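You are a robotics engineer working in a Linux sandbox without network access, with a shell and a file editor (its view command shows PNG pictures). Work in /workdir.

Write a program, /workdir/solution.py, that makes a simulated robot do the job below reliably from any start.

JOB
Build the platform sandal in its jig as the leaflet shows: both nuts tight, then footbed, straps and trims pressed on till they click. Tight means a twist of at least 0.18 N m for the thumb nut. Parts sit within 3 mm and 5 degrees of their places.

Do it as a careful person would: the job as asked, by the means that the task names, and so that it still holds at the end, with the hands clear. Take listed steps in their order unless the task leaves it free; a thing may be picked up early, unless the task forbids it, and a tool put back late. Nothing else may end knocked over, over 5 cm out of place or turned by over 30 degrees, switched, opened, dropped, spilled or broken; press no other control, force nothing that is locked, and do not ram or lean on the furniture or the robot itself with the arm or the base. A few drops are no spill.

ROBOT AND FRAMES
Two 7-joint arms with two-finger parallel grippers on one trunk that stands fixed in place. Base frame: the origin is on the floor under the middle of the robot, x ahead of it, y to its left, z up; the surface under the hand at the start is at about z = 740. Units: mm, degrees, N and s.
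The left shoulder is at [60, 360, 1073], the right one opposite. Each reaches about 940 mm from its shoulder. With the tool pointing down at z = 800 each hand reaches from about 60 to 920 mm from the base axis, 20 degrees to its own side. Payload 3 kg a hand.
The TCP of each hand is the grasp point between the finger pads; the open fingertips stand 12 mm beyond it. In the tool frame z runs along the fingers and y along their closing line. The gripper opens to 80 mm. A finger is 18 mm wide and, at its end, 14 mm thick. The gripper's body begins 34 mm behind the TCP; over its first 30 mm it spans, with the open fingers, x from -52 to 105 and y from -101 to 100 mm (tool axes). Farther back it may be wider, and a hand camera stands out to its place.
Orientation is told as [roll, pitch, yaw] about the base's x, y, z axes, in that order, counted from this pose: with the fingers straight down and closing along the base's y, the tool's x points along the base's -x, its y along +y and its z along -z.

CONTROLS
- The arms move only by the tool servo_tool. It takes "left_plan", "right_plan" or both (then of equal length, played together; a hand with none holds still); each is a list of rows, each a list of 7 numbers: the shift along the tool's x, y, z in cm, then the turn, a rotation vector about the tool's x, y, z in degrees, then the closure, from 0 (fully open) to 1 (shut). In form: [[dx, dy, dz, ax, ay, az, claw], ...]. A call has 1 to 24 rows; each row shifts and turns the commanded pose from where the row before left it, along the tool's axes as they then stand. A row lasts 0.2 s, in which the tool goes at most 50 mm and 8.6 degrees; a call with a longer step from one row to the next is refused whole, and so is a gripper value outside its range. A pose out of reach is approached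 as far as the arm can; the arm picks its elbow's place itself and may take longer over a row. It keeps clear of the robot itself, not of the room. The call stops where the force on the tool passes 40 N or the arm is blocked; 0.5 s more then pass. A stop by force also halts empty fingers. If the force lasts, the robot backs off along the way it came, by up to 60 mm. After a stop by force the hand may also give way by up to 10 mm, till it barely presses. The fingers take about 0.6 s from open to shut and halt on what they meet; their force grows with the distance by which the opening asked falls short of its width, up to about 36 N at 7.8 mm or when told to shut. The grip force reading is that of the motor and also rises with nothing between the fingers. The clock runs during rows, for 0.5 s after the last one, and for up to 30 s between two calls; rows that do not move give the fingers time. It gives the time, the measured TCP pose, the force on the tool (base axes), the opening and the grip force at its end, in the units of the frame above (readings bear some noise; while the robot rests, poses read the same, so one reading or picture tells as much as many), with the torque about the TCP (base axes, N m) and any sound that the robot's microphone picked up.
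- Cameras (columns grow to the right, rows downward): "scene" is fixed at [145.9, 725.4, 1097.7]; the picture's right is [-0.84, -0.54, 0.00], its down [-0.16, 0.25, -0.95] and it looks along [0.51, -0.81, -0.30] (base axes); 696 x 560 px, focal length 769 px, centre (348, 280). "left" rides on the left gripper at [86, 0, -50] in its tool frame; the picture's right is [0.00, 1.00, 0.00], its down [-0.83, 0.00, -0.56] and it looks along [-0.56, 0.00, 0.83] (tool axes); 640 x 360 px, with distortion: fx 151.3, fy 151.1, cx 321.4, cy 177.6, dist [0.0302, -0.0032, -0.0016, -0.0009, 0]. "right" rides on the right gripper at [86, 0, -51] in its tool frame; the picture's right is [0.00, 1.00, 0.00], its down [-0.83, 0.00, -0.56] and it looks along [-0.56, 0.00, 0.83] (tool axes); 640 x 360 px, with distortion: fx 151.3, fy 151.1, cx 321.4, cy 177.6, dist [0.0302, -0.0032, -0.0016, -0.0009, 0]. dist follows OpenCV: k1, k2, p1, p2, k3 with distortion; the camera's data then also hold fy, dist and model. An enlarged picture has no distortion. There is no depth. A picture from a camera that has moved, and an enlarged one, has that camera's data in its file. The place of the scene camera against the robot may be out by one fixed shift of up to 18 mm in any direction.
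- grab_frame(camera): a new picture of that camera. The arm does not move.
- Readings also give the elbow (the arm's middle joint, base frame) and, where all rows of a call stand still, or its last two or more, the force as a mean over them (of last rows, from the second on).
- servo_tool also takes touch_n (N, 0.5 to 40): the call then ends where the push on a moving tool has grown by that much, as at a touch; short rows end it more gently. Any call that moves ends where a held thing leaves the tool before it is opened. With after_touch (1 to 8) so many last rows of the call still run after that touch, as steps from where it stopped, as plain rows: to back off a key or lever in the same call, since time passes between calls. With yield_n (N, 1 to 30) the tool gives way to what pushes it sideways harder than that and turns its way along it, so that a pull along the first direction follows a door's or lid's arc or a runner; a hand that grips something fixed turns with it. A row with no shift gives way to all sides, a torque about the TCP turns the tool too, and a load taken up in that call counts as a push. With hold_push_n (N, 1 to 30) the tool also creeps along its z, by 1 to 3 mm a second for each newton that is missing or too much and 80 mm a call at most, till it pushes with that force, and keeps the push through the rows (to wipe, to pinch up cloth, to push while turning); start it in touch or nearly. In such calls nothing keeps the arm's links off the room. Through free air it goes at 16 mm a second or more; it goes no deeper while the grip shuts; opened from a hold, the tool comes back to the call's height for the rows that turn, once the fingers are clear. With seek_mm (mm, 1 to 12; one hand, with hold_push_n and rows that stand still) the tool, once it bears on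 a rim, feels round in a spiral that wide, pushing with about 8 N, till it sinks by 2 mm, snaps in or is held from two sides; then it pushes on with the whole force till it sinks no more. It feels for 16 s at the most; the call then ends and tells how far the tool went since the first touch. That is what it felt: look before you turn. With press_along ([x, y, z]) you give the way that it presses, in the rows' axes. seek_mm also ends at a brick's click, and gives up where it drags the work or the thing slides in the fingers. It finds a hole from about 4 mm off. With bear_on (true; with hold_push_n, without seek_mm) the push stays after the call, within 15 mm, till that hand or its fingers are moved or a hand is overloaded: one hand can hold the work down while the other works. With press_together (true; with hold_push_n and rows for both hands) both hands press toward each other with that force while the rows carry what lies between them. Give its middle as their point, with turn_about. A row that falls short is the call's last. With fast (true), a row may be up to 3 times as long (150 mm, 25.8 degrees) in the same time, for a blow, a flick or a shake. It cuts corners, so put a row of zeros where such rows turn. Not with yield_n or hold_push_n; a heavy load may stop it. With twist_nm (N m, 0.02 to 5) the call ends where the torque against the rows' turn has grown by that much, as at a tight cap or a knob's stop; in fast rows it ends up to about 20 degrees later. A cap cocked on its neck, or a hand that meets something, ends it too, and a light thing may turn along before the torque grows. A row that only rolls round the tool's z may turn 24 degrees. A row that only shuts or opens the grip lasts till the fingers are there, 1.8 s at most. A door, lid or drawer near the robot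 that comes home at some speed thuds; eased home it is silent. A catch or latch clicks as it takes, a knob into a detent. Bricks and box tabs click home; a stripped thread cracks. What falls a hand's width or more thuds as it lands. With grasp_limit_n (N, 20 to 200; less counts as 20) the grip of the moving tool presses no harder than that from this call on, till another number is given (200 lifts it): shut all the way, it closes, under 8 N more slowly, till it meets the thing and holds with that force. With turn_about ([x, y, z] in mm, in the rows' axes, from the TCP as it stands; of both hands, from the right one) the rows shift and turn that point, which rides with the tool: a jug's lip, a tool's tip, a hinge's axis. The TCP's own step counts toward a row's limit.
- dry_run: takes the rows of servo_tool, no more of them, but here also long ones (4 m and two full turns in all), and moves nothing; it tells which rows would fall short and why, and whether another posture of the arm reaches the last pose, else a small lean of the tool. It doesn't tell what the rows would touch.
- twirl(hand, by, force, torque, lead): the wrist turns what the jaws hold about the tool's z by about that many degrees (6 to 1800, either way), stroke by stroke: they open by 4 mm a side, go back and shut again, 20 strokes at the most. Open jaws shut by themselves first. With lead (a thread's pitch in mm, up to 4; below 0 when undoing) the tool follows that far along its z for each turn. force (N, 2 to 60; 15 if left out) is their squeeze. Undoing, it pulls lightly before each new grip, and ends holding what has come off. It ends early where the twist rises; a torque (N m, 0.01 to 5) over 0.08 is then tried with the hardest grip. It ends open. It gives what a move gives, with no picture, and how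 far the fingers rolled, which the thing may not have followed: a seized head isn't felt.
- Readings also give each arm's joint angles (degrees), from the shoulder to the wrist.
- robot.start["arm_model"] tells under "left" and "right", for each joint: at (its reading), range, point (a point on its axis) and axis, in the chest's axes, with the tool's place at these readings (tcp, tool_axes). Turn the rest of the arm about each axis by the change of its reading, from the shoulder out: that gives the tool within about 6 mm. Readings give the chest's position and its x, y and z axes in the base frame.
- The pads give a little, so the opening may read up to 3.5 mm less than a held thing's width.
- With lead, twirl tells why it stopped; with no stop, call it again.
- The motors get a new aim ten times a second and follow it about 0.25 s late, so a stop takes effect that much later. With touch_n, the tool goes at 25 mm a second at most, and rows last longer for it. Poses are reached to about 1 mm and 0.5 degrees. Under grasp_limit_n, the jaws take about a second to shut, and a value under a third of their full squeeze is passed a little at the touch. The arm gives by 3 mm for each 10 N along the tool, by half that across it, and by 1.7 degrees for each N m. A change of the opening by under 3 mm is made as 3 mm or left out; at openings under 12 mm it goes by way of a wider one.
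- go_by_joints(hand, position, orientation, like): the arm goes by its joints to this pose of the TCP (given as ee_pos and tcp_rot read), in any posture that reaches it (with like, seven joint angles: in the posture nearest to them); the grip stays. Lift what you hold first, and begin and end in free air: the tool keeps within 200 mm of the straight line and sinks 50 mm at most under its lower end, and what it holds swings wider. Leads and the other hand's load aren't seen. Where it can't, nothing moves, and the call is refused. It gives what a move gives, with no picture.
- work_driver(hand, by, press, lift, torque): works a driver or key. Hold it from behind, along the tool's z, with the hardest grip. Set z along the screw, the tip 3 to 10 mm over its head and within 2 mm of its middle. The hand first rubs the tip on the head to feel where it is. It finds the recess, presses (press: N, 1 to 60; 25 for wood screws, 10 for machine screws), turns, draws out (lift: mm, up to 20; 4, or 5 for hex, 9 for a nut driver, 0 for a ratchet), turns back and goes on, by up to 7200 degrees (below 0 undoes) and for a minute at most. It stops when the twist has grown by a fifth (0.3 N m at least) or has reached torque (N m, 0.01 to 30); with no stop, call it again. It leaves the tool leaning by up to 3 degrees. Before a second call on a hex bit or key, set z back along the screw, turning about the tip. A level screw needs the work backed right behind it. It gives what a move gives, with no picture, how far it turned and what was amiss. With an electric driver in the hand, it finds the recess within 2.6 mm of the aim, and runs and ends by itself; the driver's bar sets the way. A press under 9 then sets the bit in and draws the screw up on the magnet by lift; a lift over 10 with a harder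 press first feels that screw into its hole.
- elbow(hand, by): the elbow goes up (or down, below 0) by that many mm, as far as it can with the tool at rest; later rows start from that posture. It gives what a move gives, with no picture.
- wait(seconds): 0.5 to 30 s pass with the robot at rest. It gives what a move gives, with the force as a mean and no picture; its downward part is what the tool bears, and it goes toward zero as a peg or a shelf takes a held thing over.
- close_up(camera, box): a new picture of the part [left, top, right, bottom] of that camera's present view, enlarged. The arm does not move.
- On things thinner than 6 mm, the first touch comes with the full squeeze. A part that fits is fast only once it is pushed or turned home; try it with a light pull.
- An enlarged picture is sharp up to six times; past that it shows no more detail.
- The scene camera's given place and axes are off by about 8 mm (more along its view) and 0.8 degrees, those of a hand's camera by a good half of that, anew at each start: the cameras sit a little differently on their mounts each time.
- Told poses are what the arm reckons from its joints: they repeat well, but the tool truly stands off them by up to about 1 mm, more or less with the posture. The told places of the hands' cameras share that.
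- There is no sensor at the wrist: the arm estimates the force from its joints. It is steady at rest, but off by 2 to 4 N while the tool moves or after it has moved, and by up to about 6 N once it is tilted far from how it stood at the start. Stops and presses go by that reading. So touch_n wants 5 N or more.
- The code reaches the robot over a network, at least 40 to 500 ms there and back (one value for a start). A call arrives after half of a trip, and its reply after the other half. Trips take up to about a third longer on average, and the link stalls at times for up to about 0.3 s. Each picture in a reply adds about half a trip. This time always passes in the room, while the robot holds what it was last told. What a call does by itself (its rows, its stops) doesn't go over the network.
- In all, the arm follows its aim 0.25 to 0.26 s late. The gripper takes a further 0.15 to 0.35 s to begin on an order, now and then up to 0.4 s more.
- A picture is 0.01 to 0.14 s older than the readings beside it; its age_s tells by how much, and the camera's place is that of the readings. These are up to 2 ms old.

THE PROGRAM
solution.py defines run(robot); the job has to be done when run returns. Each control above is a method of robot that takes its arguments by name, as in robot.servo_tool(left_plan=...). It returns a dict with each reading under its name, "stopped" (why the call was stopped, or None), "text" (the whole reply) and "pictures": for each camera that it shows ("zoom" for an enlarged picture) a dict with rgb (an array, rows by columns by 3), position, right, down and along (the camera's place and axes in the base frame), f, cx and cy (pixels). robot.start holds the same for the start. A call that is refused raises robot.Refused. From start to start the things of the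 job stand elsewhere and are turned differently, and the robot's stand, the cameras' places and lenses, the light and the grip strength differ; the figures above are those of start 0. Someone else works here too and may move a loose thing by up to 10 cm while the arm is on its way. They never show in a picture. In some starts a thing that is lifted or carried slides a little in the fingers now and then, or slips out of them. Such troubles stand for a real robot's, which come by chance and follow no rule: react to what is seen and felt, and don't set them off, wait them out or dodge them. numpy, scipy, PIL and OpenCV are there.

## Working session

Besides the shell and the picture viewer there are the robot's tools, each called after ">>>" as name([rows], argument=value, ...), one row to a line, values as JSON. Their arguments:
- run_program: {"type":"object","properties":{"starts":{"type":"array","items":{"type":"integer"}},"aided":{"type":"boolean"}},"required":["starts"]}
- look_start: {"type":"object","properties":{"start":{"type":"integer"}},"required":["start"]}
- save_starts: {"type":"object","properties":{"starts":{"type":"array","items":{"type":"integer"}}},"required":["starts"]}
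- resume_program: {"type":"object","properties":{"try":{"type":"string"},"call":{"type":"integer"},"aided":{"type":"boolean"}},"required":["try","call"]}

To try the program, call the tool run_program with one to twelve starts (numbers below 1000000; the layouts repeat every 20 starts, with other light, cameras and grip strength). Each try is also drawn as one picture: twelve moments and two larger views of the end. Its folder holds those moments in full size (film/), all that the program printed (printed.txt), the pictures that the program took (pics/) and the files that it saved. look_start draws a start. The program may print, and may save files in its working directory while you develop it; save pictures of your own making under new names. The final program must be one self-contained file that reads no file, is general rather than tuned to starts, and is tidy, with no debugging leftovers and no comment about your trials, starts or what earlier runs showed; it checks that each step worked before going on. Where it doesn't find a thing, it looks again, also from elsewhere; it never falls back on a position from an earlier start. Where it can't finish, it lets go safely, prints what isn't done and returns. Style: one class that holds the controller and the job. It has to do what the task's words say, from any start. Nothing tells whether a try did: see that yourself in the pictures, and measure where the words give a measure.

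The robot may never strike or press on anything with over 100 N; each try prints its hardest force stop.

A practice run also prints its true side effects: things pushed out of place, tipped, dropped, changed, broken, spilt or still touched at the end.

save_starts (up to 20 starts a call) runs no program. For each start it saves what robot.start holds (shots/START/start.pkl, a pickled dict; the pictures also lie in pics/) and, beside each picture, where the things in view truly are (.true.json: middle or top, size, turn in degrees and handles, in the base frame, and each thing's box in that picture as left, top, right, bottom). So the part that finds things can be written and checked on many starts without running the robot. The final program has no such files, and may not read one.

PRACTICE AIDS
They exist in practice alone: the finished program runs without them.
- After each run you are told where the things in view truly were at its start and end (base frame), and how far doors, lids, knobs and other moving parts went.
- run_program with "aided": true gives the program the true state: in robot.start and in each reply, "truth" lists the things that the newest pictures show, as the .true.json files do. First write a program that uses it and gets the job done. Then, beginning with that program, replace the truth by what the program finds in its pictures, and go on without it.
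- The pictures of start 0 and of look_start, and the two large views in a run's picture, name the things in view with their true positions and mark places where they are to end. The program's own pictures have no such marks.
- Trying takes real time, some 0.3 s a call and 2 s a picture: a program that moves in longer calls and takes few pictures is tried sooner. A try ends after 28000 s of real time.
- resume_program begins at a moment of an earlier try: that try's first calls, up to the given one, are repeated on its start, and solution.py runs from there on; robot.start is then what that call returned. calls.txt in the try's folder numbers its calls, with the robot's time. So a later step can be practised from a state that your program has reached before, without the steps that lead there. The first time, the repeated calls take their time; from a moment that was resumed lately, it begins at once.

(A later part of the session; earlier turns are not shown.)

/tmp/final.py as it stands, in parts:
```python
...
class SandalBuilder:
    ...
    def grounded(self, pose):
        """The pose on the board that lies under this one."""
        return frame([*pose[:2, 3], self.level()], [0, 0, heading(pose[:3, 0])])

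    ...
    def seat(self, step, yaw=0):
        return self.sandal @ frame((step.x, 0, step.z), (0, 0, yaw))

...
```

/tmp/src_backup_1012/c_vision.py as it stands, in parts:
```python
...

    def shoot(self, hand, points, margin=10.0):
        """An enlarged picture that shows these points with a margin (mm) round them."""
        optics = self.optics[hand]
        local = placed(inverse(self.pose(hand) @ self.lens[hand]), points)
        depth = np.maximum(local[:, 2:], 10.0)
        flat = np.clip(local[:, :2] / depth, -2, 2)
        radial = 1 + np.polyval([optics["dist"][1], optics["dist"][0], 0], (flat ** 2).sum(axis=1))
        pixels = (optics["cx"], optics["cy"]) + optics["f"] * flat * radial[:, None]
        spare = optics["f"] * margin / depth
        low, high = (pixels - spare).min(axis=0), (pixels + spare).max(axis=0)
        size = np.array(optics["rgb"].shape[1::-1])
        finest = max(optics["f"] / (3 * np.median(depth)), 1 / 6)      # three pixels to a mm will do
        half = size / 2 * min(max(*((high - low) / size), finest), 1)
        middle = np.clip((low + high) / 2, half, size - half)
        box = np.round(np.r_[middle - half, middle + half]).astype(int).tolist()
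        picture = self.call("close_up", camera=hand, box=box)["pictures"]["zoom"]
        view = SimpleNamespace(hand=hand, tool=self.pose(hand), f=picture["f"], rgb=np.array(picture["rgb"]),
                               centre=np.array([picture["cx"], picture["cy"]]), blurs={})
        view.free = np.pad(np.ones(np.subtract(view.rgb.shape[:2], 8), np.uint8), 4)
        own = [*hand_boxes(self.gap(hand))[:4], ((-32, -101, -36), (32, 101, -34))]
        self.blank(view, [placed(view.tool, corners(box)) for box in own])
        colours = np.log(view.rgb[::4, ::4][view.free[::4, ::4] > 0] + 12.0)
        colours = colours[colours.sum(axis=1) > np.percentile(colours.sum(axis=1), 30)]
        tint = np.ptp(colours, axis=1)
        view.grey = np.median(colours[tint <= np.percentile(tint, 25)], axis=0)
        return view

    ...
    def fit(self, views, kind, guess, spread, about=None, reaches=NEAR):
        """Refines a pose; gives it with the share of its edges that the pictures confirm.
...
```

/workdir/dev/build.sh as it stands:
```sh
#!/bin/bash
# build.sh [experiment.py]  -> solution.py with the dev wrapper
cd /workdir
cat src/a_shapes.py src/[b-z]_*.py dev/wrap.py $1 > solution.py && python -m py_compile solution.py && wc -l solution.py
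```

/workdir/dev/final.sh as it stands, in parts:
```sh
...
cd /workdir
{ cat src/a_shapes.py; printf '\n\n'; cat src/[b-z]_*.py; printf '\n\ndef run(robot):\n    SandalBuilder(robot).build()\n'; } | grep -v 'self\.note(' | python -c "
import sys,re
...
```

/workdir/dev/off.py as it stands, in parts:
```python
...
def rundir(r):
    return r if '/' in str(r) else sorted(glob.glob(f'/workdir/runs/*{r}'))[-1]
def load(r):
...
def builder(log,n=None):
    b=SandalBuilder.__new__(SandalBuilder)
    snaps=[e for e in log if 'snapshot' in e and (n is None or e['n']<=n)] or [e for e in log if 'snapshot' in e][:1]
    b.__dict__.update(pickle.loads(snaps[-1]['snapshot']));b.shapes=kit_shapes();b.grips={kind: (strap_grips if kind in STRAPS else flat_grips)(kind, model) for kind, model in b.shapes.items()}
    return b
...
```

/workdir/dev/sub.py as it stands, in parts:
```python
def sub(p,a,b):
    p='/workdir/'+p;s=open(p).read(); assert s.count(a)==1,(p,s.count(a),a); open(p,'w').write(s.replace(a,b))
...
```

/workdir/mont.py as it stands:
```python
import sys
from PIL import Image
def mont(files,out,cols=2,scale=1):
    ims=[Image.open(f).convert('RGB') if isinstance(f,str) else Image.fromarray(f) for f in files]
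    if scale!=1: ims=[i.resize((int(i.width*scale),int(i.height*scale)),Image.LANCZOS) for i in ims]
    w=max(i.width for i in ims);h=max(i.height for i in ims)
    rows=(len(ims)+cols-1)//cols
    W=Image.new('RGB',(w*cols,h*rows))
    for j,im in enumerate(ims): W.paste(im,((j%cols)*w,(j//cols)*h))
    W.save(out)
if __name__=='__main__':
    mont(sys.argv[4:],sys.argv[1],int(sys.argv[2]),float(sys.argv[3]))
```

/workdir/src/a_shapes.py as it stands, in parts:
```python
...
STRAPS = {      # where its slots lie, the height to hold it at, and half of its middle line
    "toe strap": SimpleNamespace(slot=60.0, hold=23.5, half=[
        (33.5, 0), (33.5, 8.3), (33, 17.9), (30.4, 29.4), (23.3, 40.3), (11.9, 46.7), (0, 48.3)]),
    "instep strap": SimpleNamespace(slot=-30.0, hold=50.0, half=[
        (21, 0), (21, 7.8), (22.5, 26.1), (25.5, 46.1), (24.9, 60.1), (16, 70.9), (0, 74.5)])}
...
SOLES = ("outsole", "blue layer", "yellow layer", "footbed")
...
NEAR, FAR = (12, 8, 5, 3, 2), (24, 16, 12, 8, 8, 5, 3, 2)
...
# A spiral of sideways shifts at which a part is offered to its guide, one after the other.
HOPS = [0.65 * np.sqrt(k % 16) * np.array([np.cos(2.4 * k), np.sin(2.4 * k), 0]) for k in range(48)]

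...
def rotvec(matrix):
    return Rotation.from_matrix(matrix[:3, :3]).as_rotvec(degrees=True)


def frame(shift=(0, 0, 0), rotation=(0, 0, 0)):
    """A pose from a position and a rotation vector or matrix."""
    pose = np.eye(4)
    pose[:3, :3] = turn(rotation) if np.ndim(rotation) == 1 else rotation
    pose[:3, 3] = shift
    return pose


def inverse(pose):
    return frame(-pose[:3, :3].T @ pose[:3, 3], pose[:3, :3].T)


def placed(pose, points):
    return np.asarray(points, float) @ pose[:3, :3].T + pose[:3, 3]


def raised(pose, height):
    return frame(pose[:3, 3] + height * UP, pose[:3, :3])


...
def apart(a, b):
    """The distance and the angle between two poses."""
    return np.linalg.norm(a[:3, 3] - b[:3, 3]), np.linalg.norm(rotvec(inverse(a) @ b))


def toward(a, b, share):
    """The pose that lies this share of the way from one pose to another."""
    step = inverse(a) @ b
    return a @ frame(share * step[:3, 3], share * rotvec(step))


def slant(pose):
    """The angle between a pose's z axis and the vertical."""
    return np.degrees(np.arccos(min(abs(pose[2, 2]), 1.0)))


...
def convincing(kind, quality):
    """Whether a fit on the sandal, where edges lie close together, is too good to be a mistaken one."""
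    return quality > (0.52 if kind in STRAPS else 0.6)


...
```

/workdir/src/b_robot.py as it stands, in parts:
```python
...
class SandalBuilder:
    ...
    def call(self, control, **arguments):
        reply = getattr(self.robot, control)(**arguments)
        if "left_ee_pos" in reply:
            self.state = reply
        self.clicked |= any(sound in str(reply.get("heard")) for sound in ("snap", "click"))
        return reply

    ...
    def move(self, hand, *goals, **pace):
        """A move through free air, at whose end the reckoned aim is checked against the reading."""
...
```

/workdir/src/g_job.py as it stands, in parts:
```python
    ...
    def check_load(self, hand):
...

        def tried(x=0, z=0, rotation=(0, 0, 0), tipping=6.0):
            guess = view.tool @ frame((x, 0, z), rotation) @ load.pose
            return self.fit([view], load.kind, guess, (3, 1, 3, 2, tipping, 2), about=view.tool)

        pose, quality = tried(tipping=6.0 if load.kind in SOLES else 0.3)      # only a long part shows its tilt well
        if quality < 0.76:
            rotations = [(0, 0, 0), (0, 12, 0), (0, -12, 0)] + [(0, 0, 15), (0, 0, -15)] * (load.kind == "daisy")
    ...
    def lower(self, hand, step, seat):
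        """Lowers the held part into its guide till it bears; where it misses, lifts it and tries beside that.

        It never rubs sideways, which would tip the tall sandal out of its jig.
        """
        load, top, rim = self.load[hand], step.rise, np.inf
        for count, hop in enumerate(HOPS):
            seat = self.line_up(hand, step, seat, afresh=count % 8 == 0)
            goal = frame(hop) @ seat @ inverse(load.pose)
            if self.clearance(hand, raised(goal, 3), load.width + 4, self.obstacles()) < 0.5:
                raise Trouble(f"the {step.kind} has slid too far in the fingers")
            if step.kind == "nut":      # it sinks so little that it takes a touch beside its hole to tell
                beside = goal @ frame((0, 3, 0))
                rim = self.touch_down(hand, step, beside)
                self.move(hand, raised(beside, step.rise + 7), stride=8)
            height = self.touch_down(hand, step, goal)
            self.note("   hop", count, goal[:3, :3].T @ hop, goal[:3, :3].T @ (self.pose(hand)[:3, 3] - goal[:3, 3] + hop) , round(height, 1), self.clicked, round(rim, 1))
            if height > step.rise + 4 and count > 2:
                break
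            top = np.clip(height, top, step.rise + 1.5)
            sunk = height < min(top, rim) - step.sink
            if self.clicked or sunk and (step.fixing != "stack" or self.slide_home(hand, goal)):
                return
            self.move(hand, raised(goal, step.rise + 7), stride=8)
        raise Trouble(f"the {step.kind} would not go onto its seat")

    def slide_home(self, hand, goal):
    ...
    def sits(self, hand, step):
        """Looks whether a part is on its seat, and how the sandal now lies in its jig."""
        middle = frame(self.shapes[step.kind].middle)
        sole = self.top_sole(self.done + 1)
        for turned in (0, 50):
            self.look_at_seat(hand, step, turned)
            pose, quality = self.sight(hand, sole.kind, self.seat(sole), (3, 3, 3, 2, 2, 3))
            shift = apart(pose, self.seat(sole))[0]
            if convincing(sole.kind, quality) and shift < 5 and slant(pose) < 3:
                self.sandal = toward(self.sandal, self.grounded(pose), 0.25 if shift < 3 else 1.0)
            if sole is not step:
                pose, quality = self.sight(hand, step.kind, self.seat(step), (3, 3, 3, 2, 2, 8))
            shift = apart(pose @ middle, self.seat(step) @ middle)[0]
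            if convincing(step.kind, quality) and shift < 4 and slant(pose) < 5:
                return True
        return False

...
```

```bash
cd /workdir/dev; sed -n 38,75p ../runs/033_start99/notes.txt | cut -c1-170; cat > /tmp/a.py <<'E'
from off import *
log,V=load('033_start99')
last=None
for v in V:
    if 140<v.n<600 and v.truth:
        T=[(t['name'][:4],*[int(x) for x in t['centre']],int(t['yaw']),t.get('tilt')) for t in v.truth if abs(t['centre'][1]+129)<25 and abs(t['centre'][0]-builder.x)<20] if hasattr(builder,'x') else None
        if T is None: builder.x=builder(log,147).sandal[0,3];continue
        if T!=last and (v.n<200 or v.n>480): print(v.n,v.tag[-25:],T)
        last=T
E
python - < /tmp/a.py | head -40 | cut -c1-260
```

```text
147 t229 STEP 3 yellow layer 
151 t262   inspect [0.93, 0.93, 0.94, 0.93, 0.93, 0.94] [2.3 0.9 0. ] [ 0.   0.  -0.1]
153 t264   inspect [0.92, 0.92, 0.95, 0.92, 0.92, 0.95] [-1.2 -0.3  0.1] [-0.  -0.  -0.1]
154 t267   feel 10 False [ 0.1 -0.3 -1. ] [-0.9, -0.5, 2.0] None
154 t267 take button right w 22.0 [ 651. -171.  766.   -2.   15.    8.] cost 6.5
157 t270   load q0.88/0.88 [ 0.3 -0.1 -1.6] [ 0.1 -0.   0.1] gap 20.9
157 t270 set_down [ 655. -345.  766.   -9.   12.   38.]
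159 t275   feel 6 False [ 1.1  0.2 -0.3] [-1.1, -1.7, 0.9] None
165 t289   inspect [0.96, 0.96, 0.97, 0.96, 0.96, 0.97] [-0.1 -0.7  0.1] [ 0. -0. -0.]
167 t290   inspect [0.95, 0.95, 0.96, 0.95, 0.96, 0.96] [-1.1 -1.  -0.1] [-0.  -0.  -0.1]
168 t294   feel 10 False [ 0.2 -0.9  0.1] [-1.3, -1.7, -0.3] None
168 t294 take yellow layer left w 57 [624.  49. 764.   0.  -0.  -0.] cost 3.9
171 t297   load q0.92/0.92 [-0.6 -0.4 -0.2] [ 0.1  0.2 -0.1] gap 55.5
173 t301   load q0.87/0.87 [0.1 0.  0.1] [-0.4 -0.2 -0.2] gap 55.5
175 t304   feel 6 True [ 0.9  0.3 10.7] [0.3, -1.1, 0.7] None
175 t304    hop 0 [0. 0. 0.] [  0.3   0.8 -32.7] 32.7 False inf
178 t306   load q0.85/0.85 [-0. -0. -0.] [-0.1  0.  -0. ] gap 55.5
180 t310   feel 6 False [-0.3  0.2  0.3] [-0.9, 1.2, 0.2] None
180 t310    hop 1 [ 0.4 -0.5  0. ] [  0.6  -0.9 -22.3] 22.3 False inf
181 t312   feel 14 False [ 0.3 -0.3  2.1] [-2.5, 1.0, 6.3] None
186 t317   sight yellow layer q0.89 [ 0.8  3.4 -0.2] [-0.1  0.   0.1]
186 t317 STEP 4 blue layer 
189 t325   inspect [0.9, 0.9, 0.93, 0.91, 0.91, 0.93] [-0.9 -1.7 -0.2] [0.  0.  0.1]
191 t327   inspect [0.9, 0.9, 0.91, 0.9, 0.9, 0.91] [ 0.5 -0.7 -0.1] [ 0.  -0.  -0.2]
192 t330   feel 10 False [-0.   0.4 -0.5] [-0.9, -0.1, 1.6] None
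192 t330 take blue layer left w 57 [625. 269. 764.  -0.  -0.  -0.] cost 4.0
195 t334   load q0.88/0.88 [ 0.1 -0.3 -0.6] [ 0.2  0.1 -0.1] gap 55.5
197 t338   load q0.89/0.89 [0.  0.1 0.1] [-0.2 -0.  -0.1] gap 55.5
199 t341   feel 6 False [-0.6 -0.7  1.7] [-7.7, 5.4, 17.0] None
199 t341    hop 0 [0. 0. 0.] [ -0.7  -0.6 -11.7] 11.7 False inf
202 t344   load q0.88/0.88 [ 0.  -0.  -0.2] [-0.2 -0.1  0. ] gap 55.5
204 t347   feel 6 False [-0.9  0.2  0.2] [-1.4, -0.9, 1.6] None
204 t347    hop 1 [ 0.4 -0.5  0. ] [  0.7  -1.4 -10.2] 10.2 False inf
205 t349    ! servo_tool  stopped in row 5 (left hand): the force on the tool passed its limit at 40 N (the readings are from after the stop); the commanded pose is now t
205 t349   feel 14 LIMIT [-1.6  0.3  7. ] [-1.0, -1.2, 1.1] None
208 t352   load q0.85/0.85 [ 0.3 -0.1 -1.7] [-0.  -0.1  0.1] gap 55.5
210 t355   feel 6 False [-0.1 -0.6  0.8] [-1.0, -2.1, -0.5] None
210 t355    hop 2 [-0.9  0.1 -0. ] [ -1.4  -0.  -10.8] 10.8 False inf
151 reach_for/inspect/inspect [('plat', 581, -129, 788, -90, 0), ('plat', 580, -129, 776, -90, 0), ('plat', 580, -130, 764, -90, 0), ('sand', 580, -129, 789, -90, 0)]
173 _up/check_load/check_load [('plat', 581, -129, 788, -90, 0), ('plat', 580, -129, 776, -90, 0), ('plat', 580, -130, 764, -90, 0), ('plat', 580, -129, 852, -90, 1), ('sand', 580, -129, 789, -90, 0)]
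178 _up/check_load/check_load [('plat', 581, -129, 788, -90, 0), ('plat', 580, -129, 776, -90, 0), ('plat', 580, -130, 764, -90, 0), ('plat', 580, -129, 851, -90, 0), ('sand', 580, -129, 789, -90, 0)]
186 t/finish/sits/sight/sight [('plat', 581, -129, 788, -90, 0), ('plat', 580, -129, 776, -90, 0), ('plat', 580, -130, 764, -90, 0), ('plat', 580, -129, 800, -90, 0), ('sand', 580, -129, 789, -90, 0)]
189 reach_for/inspect/inspect [('plat', 581, -129, 788, -90, 0), ('plat', 580, -129, 776, -90, 0), ('plat', 580, -130, 764, -90, 0), ('plat', 580, -129, 800, -90, 0)]
197 _up/check_load/check_load [('plat', 581, -129, 788, -90, 0), ('plat', 580, -129, 776, -90, 0), ('plat', 580, -130, 764, -90, 0), ('plat', 580, -129, 800, -90, 0), ('plat', 582, -125, 849, -90, 0), ('sand', 580, -129, 789, -90, 0)]
489 ke_up/perched/sight/sight [('plat', 580, -130, 788, -89, 0), ('plat', 580, -130, 776, -89, 0), ('plat', 580, -130, 764, -89, 0), ('plat', 580, -130, 800, -89, 0), ('plat', 581, -122, 834, -90, 0), ('sand', 580, -131, 789, -89, 0)]
548 ake/check_load/check_load [('plat', 580, -130, 788, -89, 0), ('plat', 580, -130, 776, -89, 0), ('plat', 580, -130, 764, -89, 0), ('plat', 580, -130, 800, -89, 0), ('plat', 581, -122, 863, -90, 0), ('sand', 580, -131, 789, -89, 0)]
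550 _up/check_load/check_load [('plat', 580, -130, 788, -89, 0), ('plat', 580, -130, 776, -89, 0), ('plat', 580, -130, 764, -89, 0), ('plat', 580, -130, 800, -89, 0), ('plat', 581, -126, 851, -90, 0), ('sand', 580, -131, 789, -89, 0)]
568 ke_up/perched/sight/sight [('plat', 580, -130, 788, -90, 0), ('plat', 581, -130, 776, -90, 0), ('plat', 581, -130, 764, -90, 0), ('plat', 580, -130, 800, -90, 0), ('plat', 582, -121, 834, -90, 0), ('sand', 580, -131, 789, -89, 0)]
577 /survey/survey/look_round [('plat', 580, -130, 788, -90, 0), ('plat', 581, -130, 776, -90, 0), ('plat', 581, -130, 764, -90, 0), ('plat', 580, -130, 800, -90, 0), ('plat', 582, -121, 834, -90, 0)]
580 /survey/survey/look_round [('plat', 580, -130, 788, -90, 0), ('plat', 581, -130, 776, -90, 0), ('plat', 581, -130, 764, -90, 0), ('plat', 580, -130, 800, -90, 0), ('plat', 582, -121, 834, -90, 0), ('sand', 580, -131, 789, -89, 0)]
588 rvey/look_round/sightings [('plat', 580, -130, 788, -90, 0), ('plat', 581, -130, 776, -90, 0), ('plat', 581, -130, 764, -90, 0), ('plat', 580, -130, 800, -90, 0), ('plat', 582, -121, 834, -90, 0)]
594 /survey/survey/look_round [('plat', 580, -130, 788, -90, 0), ('plat', 581, -130, 776, -90, 0), ('plat', 581, -130, 764, -90, 0), ('plat', 580, -130, 800, -90, 0), ('plat', 582, -121, 834, -90, 0), ('sand', 580, -131, 789, -89, 0)]
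```

```bash
cd /workdir/dev; cat > /tmp/a.py <<'E'
from off import *
log=pickle.load(open(rundir('033_start99')+'/log.pkl','rb'))
for e in log:
    if 'control' in e and 181<=e['n']<=188:
        r=e['reply'];print(e['n'],e['control'],len(e['args'].get('left_plan',[])),[r.get(k) for k in('clock','left_ee_pos','left_tcp_rot','left_joint angles')],'aim',e['aim']['left'][:3,3], list(r) if e['n']==186 else '')
E
python - < /tmp/a.py | cut -c1-420; ls ../runs/033_start99/pics | sed -n 1,3p;  ls ../runs/033_start99/pics | wc -l
```

```text
181 servo_tool 9 [312.4, [579.8, -98.4, 808.2], [-0.1, -0.1, -90.2], [15.4, 50.7, 31.2, 90.3, -32.3, 48.2, -30.9]] aim [579.6 -98.5 829.9] 
182 servo_tool 1 [313.7, [579.3, -97.2, 806.2], [-0.1, -0.2, -90.2], [15.4, 50.8, 31.1, 90.6, -32.4, 47.9, -30.9]] aim [579.6 -98.5 805.9] 
183 servo_tool 5 [315.5, [579.9, -97.4, 905.7], [0.0, -0.2, -90.1], [12.7, 41.4, 35.3, 91.4, -27.2, 56.0, -33.5]] aim [579.6 -98.5 805.9] 
184 dry_run 1 [None, None, None, None] aim [580.2 -98.3 905.8] 
185 servo_tool 1 [316.7, [577.3, -136.7, 925.0], [-0.1, 0.0, -90.0], [17.7, 44.3, 34.9, 82.9, -27.0, 61.3, -32.0]] aim [580.2 -98.3 905.8] 
186 close_up 0 [None, None, None, None] aim [ 577.4 -137.2  924.8] ['stopped', '1.67 times; it has an f, cx and cy of its own']
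187 dry_run 7 [None, None, None, None] aim [ 577.4 -137.2  924.8] 
188 servo_tool 12 [325.4, [626.2, 270.1, 866.0], [-0.2, 0.0, -0.4], [-7.3, 22.6, 16.2, 122.3, -10.1, 36.3, 15.4]] aim [ 577.4 -137.2  924.8] 
000_left.json
000_left.png
000_right.json
798
```

```bash
cd /workdir/dev; sed -n 183,190p ../runs/033_start99/calls.txt | cut -c1-220; cat > /tmp/a.py <<'E'
from off import *
import json,os
log=pickle.load(open(rundir('033_start99')+'/log.pkl','rb'))
views=[e for e in log if 'view' in e]
files=sorted(glob.glob(rundir('033_start99')+'/pics/*zoom*.json'),key=lambda f:int(os.path.basename(f).split('_')[0]))
print(len(views),len(files),files[:2])
b=builder(log,186)
told=None
for e,f in zip(views,files):
    j=json.load(open(f));T=e['view']['tool']
    h=e['view']['hand']
    local=placed(inverse(T),np.array(j['position'])+(b.bias[h] if e['n']>75 else 0))
    R=T[:3,:3].T@np.column_stack([j['right'],j['down'],j['along']])
    if 95<e['n']<200 and h=='left': print(e['n'],os.path.basename(f),local.round(2).tolist(),rotvec(R).round(2).tolist(),j.get('age_s'),e['tag'][-22:])
E
python - < /tmp/a.py | cut -c1-200
```

```text
183 315.5 s servo_tool
184 315.8 s dry_run
185 316.7 s servo_tool
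186 317.0 s close_up
187 322.2 s dry_run
188 325.4 s servo_tool
189 325.7 s close_up
190 327.1 s servo_tool
396 396 ['/workdir/runs/033_start99/pics/006_zoom.json', '/workdir/runs/033_start99/pics/009_zoom.json']
126 149_zoom.json [86.68, 0.74, -51.0] [-26.72, -26.87, 87.13] 0.026 ch_for/inspect/inspect
128 151_zoom.json [86.58, 0.36, -51.2] [-26.88, -26.77, 87.18] 0.034 ch_for/inspect/inspect
132 155_zoom.json [86.18, -0.04, -51.2] [-26.84, -26.74, 87.16] 0.033 /check_load/check_load
134 158_zoom.json [86.76, 0.11, -51.3] [-26.76, -26.8, 87.05] 0.037 /check_load/check_load
139 163_zoom.json [86.73, -0.28, -51.04] [-26.71, -26.83, 87.13] 0.033 /check_load/check_load
147 172_zoom.json [86.68, 0.13, -51.0] [-26.82, -26.78, 87.12] 0.051 inish/sits/sight/sight
165 192_zoom.json [86.9, 0.63, -51.2] [-26.76, -26.95, 87.17] 0.032 ch_for/inspect/inspect
167 195_zoom.json [85.51, 0.7, -51.35] [-26.85, -26.77, 87.14] 0.033 ch_for/inspect/inspect
171 199_zoom.json [86.51, 0.2, -51.05] [-26.83, -26.74, 87.14] 0.032 /check_load/check_load
173 201_zoom.json [87.06, 0.71, -50.86] [-26.71, -26.76, 87.04] 0.043 /check_load/check_load
178 207_zoom.json [86.93, 0.23, -51.46] [-26.74, -26.73, 87.08] 0.049 /check_load/check_load
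186 215_zoom.json [84.7, -0.99, -51.1] [-26.88, -26.88, 87.26] 0.057 inish/sits/sight/sight
189 219_zoom.json [86.21, 0.42, -51.3] [-26.92, -26.73, 87.29] 0.043 ch_for/inspect/inspect
191 221_zoom.json [86.72, 0.83, -51.1] [-26.81, -26.75, 87.07] 0.037 ch_for/inspect/inspect
195 225_zoom.json [86.22, 0.39, -51.0] [-26.83, -26.71, 87.19] 0.027 /check_load/check_load
197 227_zoom.json [86.4, 0.08, -51.1] [-26.66, -26.82, 87.23] 0.027 /check_load/check_load
```

```bash
cd /workdir/dev; cat > /tmp/a.py <<'E'
from off import *
import json,os
R=[];D=[]
for d in sorted(glob.glob('/workdir/runs/033_*')+glob.glob('/workdir/runs/029_*')):
    log=pickle.load(open(d+'/log.pkl','rb'))
    views=[e for e in log if 'view' in e]
    files=sorted(glob.glob(d+'/pics/*zoom*.json'),key=lambda f:int(os.path.basename(f).split('_')[0]))
    if len(views)!=len(files): print('skip',d,len(views),len(files));continue
    b0=pickle.loads([e for e in log if 'snapshot' in e][0]['snapshot']);told=b0['lens']
    snaps=[e for e in log if 'snapshot' in e]
    n1=snaps[1]['n'];bias=pickle.loads(snaps[1]['snapshot'])['bias']
    fits={}
    for e in log:
        if 'fit' in e and len(e['views'])==1: fits.setdefault(e['views'][0],[]).append(e)
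    for e,f in zip(views,files):
        if e['n']<=n1: continue
        j=json.load(open(f));T=e['view']['tool'];h=e['view']['hand']
        P=frame(np.array(j['position'])+bias[h],Rotation.from_matrix(np.column_stack([j['right'],j['down'],j['along']])).as_matrix())@inverse(told[h])
        delta=P@inverse(T)
        D.append((*(P[:3,3]-T[:3,3]),*rotvec(delta),j['age_s']))
        F=fits.get(e['n'])
        if F and 'sits' in e['tag'] and F[0]['fit'] in SOLES and F[0]['q']>0.7 and not (d.endswith('99') and e['n']>190):
            p=F[0]['pose'][:3,3];R.append((*(p-F[0]['guess'][:3,3]),*(placed(delta,p)-p)))
D=np.array(D);R=np.array(R)
print(len(D),'rms',np.sqrt((D**2).mean(0)).round(2).tolist(),'pct',np.percentile(np.linalg.norm(D[:,:3],axis=1),[50,90,99,100]).round(2).tolist())
print(len(R),'seen rms',np.sqrt((R[:,:3]**2).mean(0)).round(2).tolist(),'corrected',np.sqrt(((R[:,:3]+R[:,3:])**2).mean(0)).round(2).tolist())
for k in range(3): print(np.polyfit(R[:,3+k],R[:,k],1).round(2).tolist(),np.corrcoef(R[:,3+k],R[:,k])[0,1].round(2))
print(R[np.argsort(-np.linalg.norm(R[:,3:],axis=1))[:10]])
E
python - < /tmp/a.py | cut -c1-200
```

```text
3610 rms [0.4, 0.44, 0.4, 0.11, 0.11, 0.08, 0.06] pct [0.59, 1.08, 1.57, 2.61]
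201 seen rms [0.54, 0.75, 0.71] corrected [0.65, 0.69, 0.65]
[-0.21, 0.08] -0.19
[-0.68, -0.05] -0.47
[-0.53, -0.4] -0.33
[[ 0.8  3.4 -0.2 -1.7 -2.2  0. ]
 [ 0.3 -0.8 -1.2 -1.4  1.3  0.7]
 [ 0.2  1.1  0.2 -1.1 -1.5  0.3]
 [ 0.7  0.2 -0.9 -1.6 -0.8 -0.2]
 [ 0.5 -0.  -0.7 -1.3  1.  -0.8]
 [ 0.2 -0.3  0.1 -1.4 -1.1 -0. ]
 [ 0.4 -1.7 -1.2 -0.9  1.   0.7]
 [-0.5  0.1 -0.9  1.2  0.   0.9]
 [ 0.3  1.5 -1.2 -0.7 -0.7  1.1]
 [ 0.3 -0.4 -1.1 -0.2  1.4  0.1]]
```

```bash
cd /workdir/dev; cat > /tmp/a.py <<'E'
from off import *
import json,os
A={};ex=[]
for d in sorted(glob.glob('/workdir/runs/033_*')+glob.glob('/workdir/runs/029_*')):
    log=pickle.load(open(d+'/log.pkl','rb'))
    views=[e for e in log if 'view' in e]
    files=sorted(glob.glob(d+'/pics/*zoom*.json'),key=lambda f:int(os.path.basename(f).split('_')[0]))
    told=pickle.loads([e for e in log if 'snapshot' in e][0]['snapshot'])['lens']
    snaps=[e for e in log if 'snapshot' in e]
    n1=snaps[1]['n'];bias=pickle.loads(snaps[1]['snapshot'])['bias']
    runs=[];last=None
    for e,f in zip(views,files):
        if e['n']<=n1: continue
        j=json.load(open(f));T=e['view']['tool'];h=e['view']['hand']
        p=np.array(j['position'])+bias[h]
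        if last!=e['n']-1: runs.append([(T@told[h])[:3,3]])
        runs[-1].append(p);last=e['n']
    for r in runs:
        for k in range(1,min(len(r),6)): A.setdefault(k,[]).append(r[k]-r[k-1])
        if len(r)>=5: ex.append(np.array(r[:6])-r[-1])
        if len(r)>=3: A.setdefault('0-2',[]).append(r[2]-r[0])
for k,v in A.items(): print(k,len(v),np.sqrt((np.array(v)**2).mean(0)).round(2).tolist())
for x in ex[:6]: print(x.T.round(1).tolist())
E
python - < /tmp/a.py | cut -c1-200
```

```text
1 3053 [0.39, 0.45, 0.37]
2 321 [0.23, 0.27, 0.23]
0-2 321 [0.47, 0.51, 0.35]
3 122 [0.1, 0.14, 0.14]
4 55 [0.06, 0.07, 0.06]
5 21 [0.02, 0.06, 0.05]
[[0.7, 0.0, -0.1, 0.0, 0.0], [-0.2, 0.2, 0.0, 0.0, 0.0], [-0.5, -0.1, 0.1, 0.1, 0.0]]
[[0.3, 0.0, 0.0, 0.0, 0.0, 0.0], [0.2, 0.0, 0.0, 0.0, 0.0, 0.0], [-0.2, 0.0, 0.0, 0.0, 0.0, 0.0]]
[[0.5, -0.2, 0.0, 0.0, 0.0], [-0.3, -0.2, 0.1, 0.0, 0.0], [-0.0, -0.2, -0.1, -0.1, 0.0]]
[[0.9, 0.0, 0.0, 0.0, 0.0], [0.5, 0.0, 0.0, 0.0, 0.0], [0.0, 0.0, 0.0, 0.0, 0.0]]
[[0.6, 0.6, 0.3, 0.1, 0.0], [-0.3, 0.1, -0.1, 0.1, 0.0], [-0.0, -0.2, -0.1, -0.1, 0.0]]
[[-0.2, 0.1, 0.1, 0.0, 0.0, 0.0], [-0.5, 0.0, -0.2, 0.1, 0.1, 0.2], [-0.3, -0.2, 0.0, 0.1, 0.1, 0.1]]
```

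```bash
cd /workdir/dev; cat > /tmp/a.py <<'E'
from sub import *
sub('src/c_vision.py' if 'def shoot' in open('/workdir/src/c_vision.py').read() else 'src/b_robot.py','''        optics = self.optics[hand]
        local = placed(inverse(self.pose(hand) @ self.lens[hand]), points)
''','''        self.call("wait", seconds=1.0)      # the arm still sways when a move returns
        optics = self.optics[hand]
        local = placed(inverse(self.pose(hand) @ self.lens[hand]), points)
''')
sub('src/g_job.py','''        def tried(x=0, z=0, rotation=(0, 0, 0), tipping=6.0):
            guess = view.tool @ frame((x, 0, z), rotation) @ load.pose
            return self.fit([view], load.kind, guess, (3, 1, 3, 2, tipping, 2), about=view.tool)

        pose, quality = tried(tipping=6.0 if load.kind in SOLES else 0.3)      # only a long part shows its tilt well
''','''        def tried(x=0, z=0, rotation=(0, 0, 0), tipping=6.0, reaches=NEAR):
            guess = view.tool @ frame((x, 0, z), rotation) @ load.pose
            return self.fit([view], load.kind, guess, (3, 1, 3, 2, tipping, 2), about=view.tool, reaches=reaches)

        pose, quality = tried(tipping=6.0 if load.kind in SOLES else 0.3)      # only a long part shows its tilt well
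        if load.kind in STRAPS and (unmoved := tried(reaches=()))[1] > quality - 0.07:      # its sheen misleads a fit
            pose, quality = unmoved
''')
sub('src/g_job.py','''            shift = apart(pose, self.seat(sole))[0]
            if convincing(sole.kind, quality) and shift < 5 and slant(pose) < 3:
                self.sandal = toward(self.sandal, self.grounded(pose), 0.25 if shift < 3 else 1.0)
''','''            if convincing(sole.kind, quality) and apart(pose, self.seat(sole))[0] < 5 and slant(pose) < 3:
                self.sandal = toward(self.sandal, self.grounded(pose), 0.3)
''')
sub('src/g_job.py','''        load, top, rim = self.load[hand], step.rise, np.inf
''','''        load, top, rim, jams = self.load[hand], step.rise, np.inf, 0
''')
sub('src/g_job.py','''            if height > step.rise + 4 and count > 2:
                break
''','''            if height > step.rise + 4 and count > 2 or jams > 5:
                break
''')
sub('src/g_job.py','''                return
            self.move(hand, raised(goal, step.rise + 7), stride=8)
''','''                return
            jams += sunk
            self.move(hand, raised(goal, step.rise + 7), stride=8)
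''')
sub('src/a_shapes.py','np.sqrt(k % 16)','np.sqrt(k % 32)')
E
python - < /tmp/a.py; grep -n "jams" ../src/g_job.py; cat full.py; grep -n "shoot(" ../src/*.py; for d in ../runs/0{26,28,29,33}_*; do awk -v d=$d '/STEP/{if(n>1)print d,s,n; n=0; s=$0} /feel 14/{n++}' $d/notes.txt; done | head -20
```

```text
173:        load, top, rim, jams = self.load[hand], step.rise, np.inf, 0
185:            if height > step.rise + 4 and count > 2 or jams > 5:
191:            jams += sunk

def run(robot):
    b = Dev(robot)
    try:
        b.build()
    finally:
        b.dump()
../src/c_vision.py:8:    def shoot(self, hand, points, margin=10.0):
../src/d_find.py:9:            view = self.shoot(hand, point + corners([(-230, -350, 0), (230, 350, 0)]), margin=0)
../src/d_find.py:61:            view = self.shoot(hand, placed(guess, model.cloud), margin=20 if len(views) < 3 else 10)
../src/e_scan.py:127:                    close = self.shoot(hand, cloud, margin=35)
../src/e_scan.py:142:            views.append(self.shoot(hand, point + corners([(-190, -250, 0), (200, 250, 0)]), margin=0))
../src/e_scan.py:154:            views.append(self.shoot(hand, self.cloud("outsole", raised(self.sandal, top)), margin=75))
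../src/e_scan.py:200:        view = self.shoot(hand, self.cloud(part.kind, part.pose), margin=doubt + 2)
../src/g_job.py:37:        view = self.shoot(hand, self.cloud(load.kind, self.pose(hand) @ load.pose), margin=12)
../src/g_job.py:123:        view = self.shoot(hand, self.cloud(kind, pose))
../runs/026_start40 160 t236 STEP 2 blue layer  3
../runs/026_start49 139 t230 STEP 1 yellow layer  2
../runs/026_start49 306 t634 STEP 4 blue layer  3
../runs/026_start50 236 t368 STEP 4 blue layer AGAIN 3
../runs/026_start53 186 t286 STEP 3 yellow layer  2
../runs/026_start53 238 t405 STEP 4 blue layer  6
../runs/026_start54 101 t150 STEP 1 yellow layer  2
../runs/026_start54 205 t338 STEP 4 blue layer AGAIN 4
../runs/029_start65 278 t387 STEP 4 blue layer  2
../runs/029_start66 120 t197 STEP 2 blue layer  2
../runs/029_start72 163 t255 STEP 2 blue layer  2
../runs/033_start112 104 t159 STEP 1 yellow layer  2
../runs/033_start86 157 t264 STEP 2 blue layer  2
../runs/033_start99 186 t317 STEP 4 blue layer  14
../runs/033_start99 390 t605 STEP 4 blue layer AGAIN 2
../runs/033_start99 557 t868 STEP 4 blue layer AGAIN 13
../runs/033_start99 737 t1109 STEP 4 blue layer AGAIN 11
../runs/033_start99 884 t1321 STEP 4 blue layer AGAIN 4
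../runs/033_start99 988 t1469 STEP 4 blue layer AGAIN 12
../runs/033_start99 1142 t1691 STEP 4 blue layer AGAIN 15
```

```bash
cd /workdir; sed -i 's/or jams > 5:/or jams > 7:/' src/g_job.py; bash dev/build.sh dev/full.py
```

```text
1683 solution.py
```

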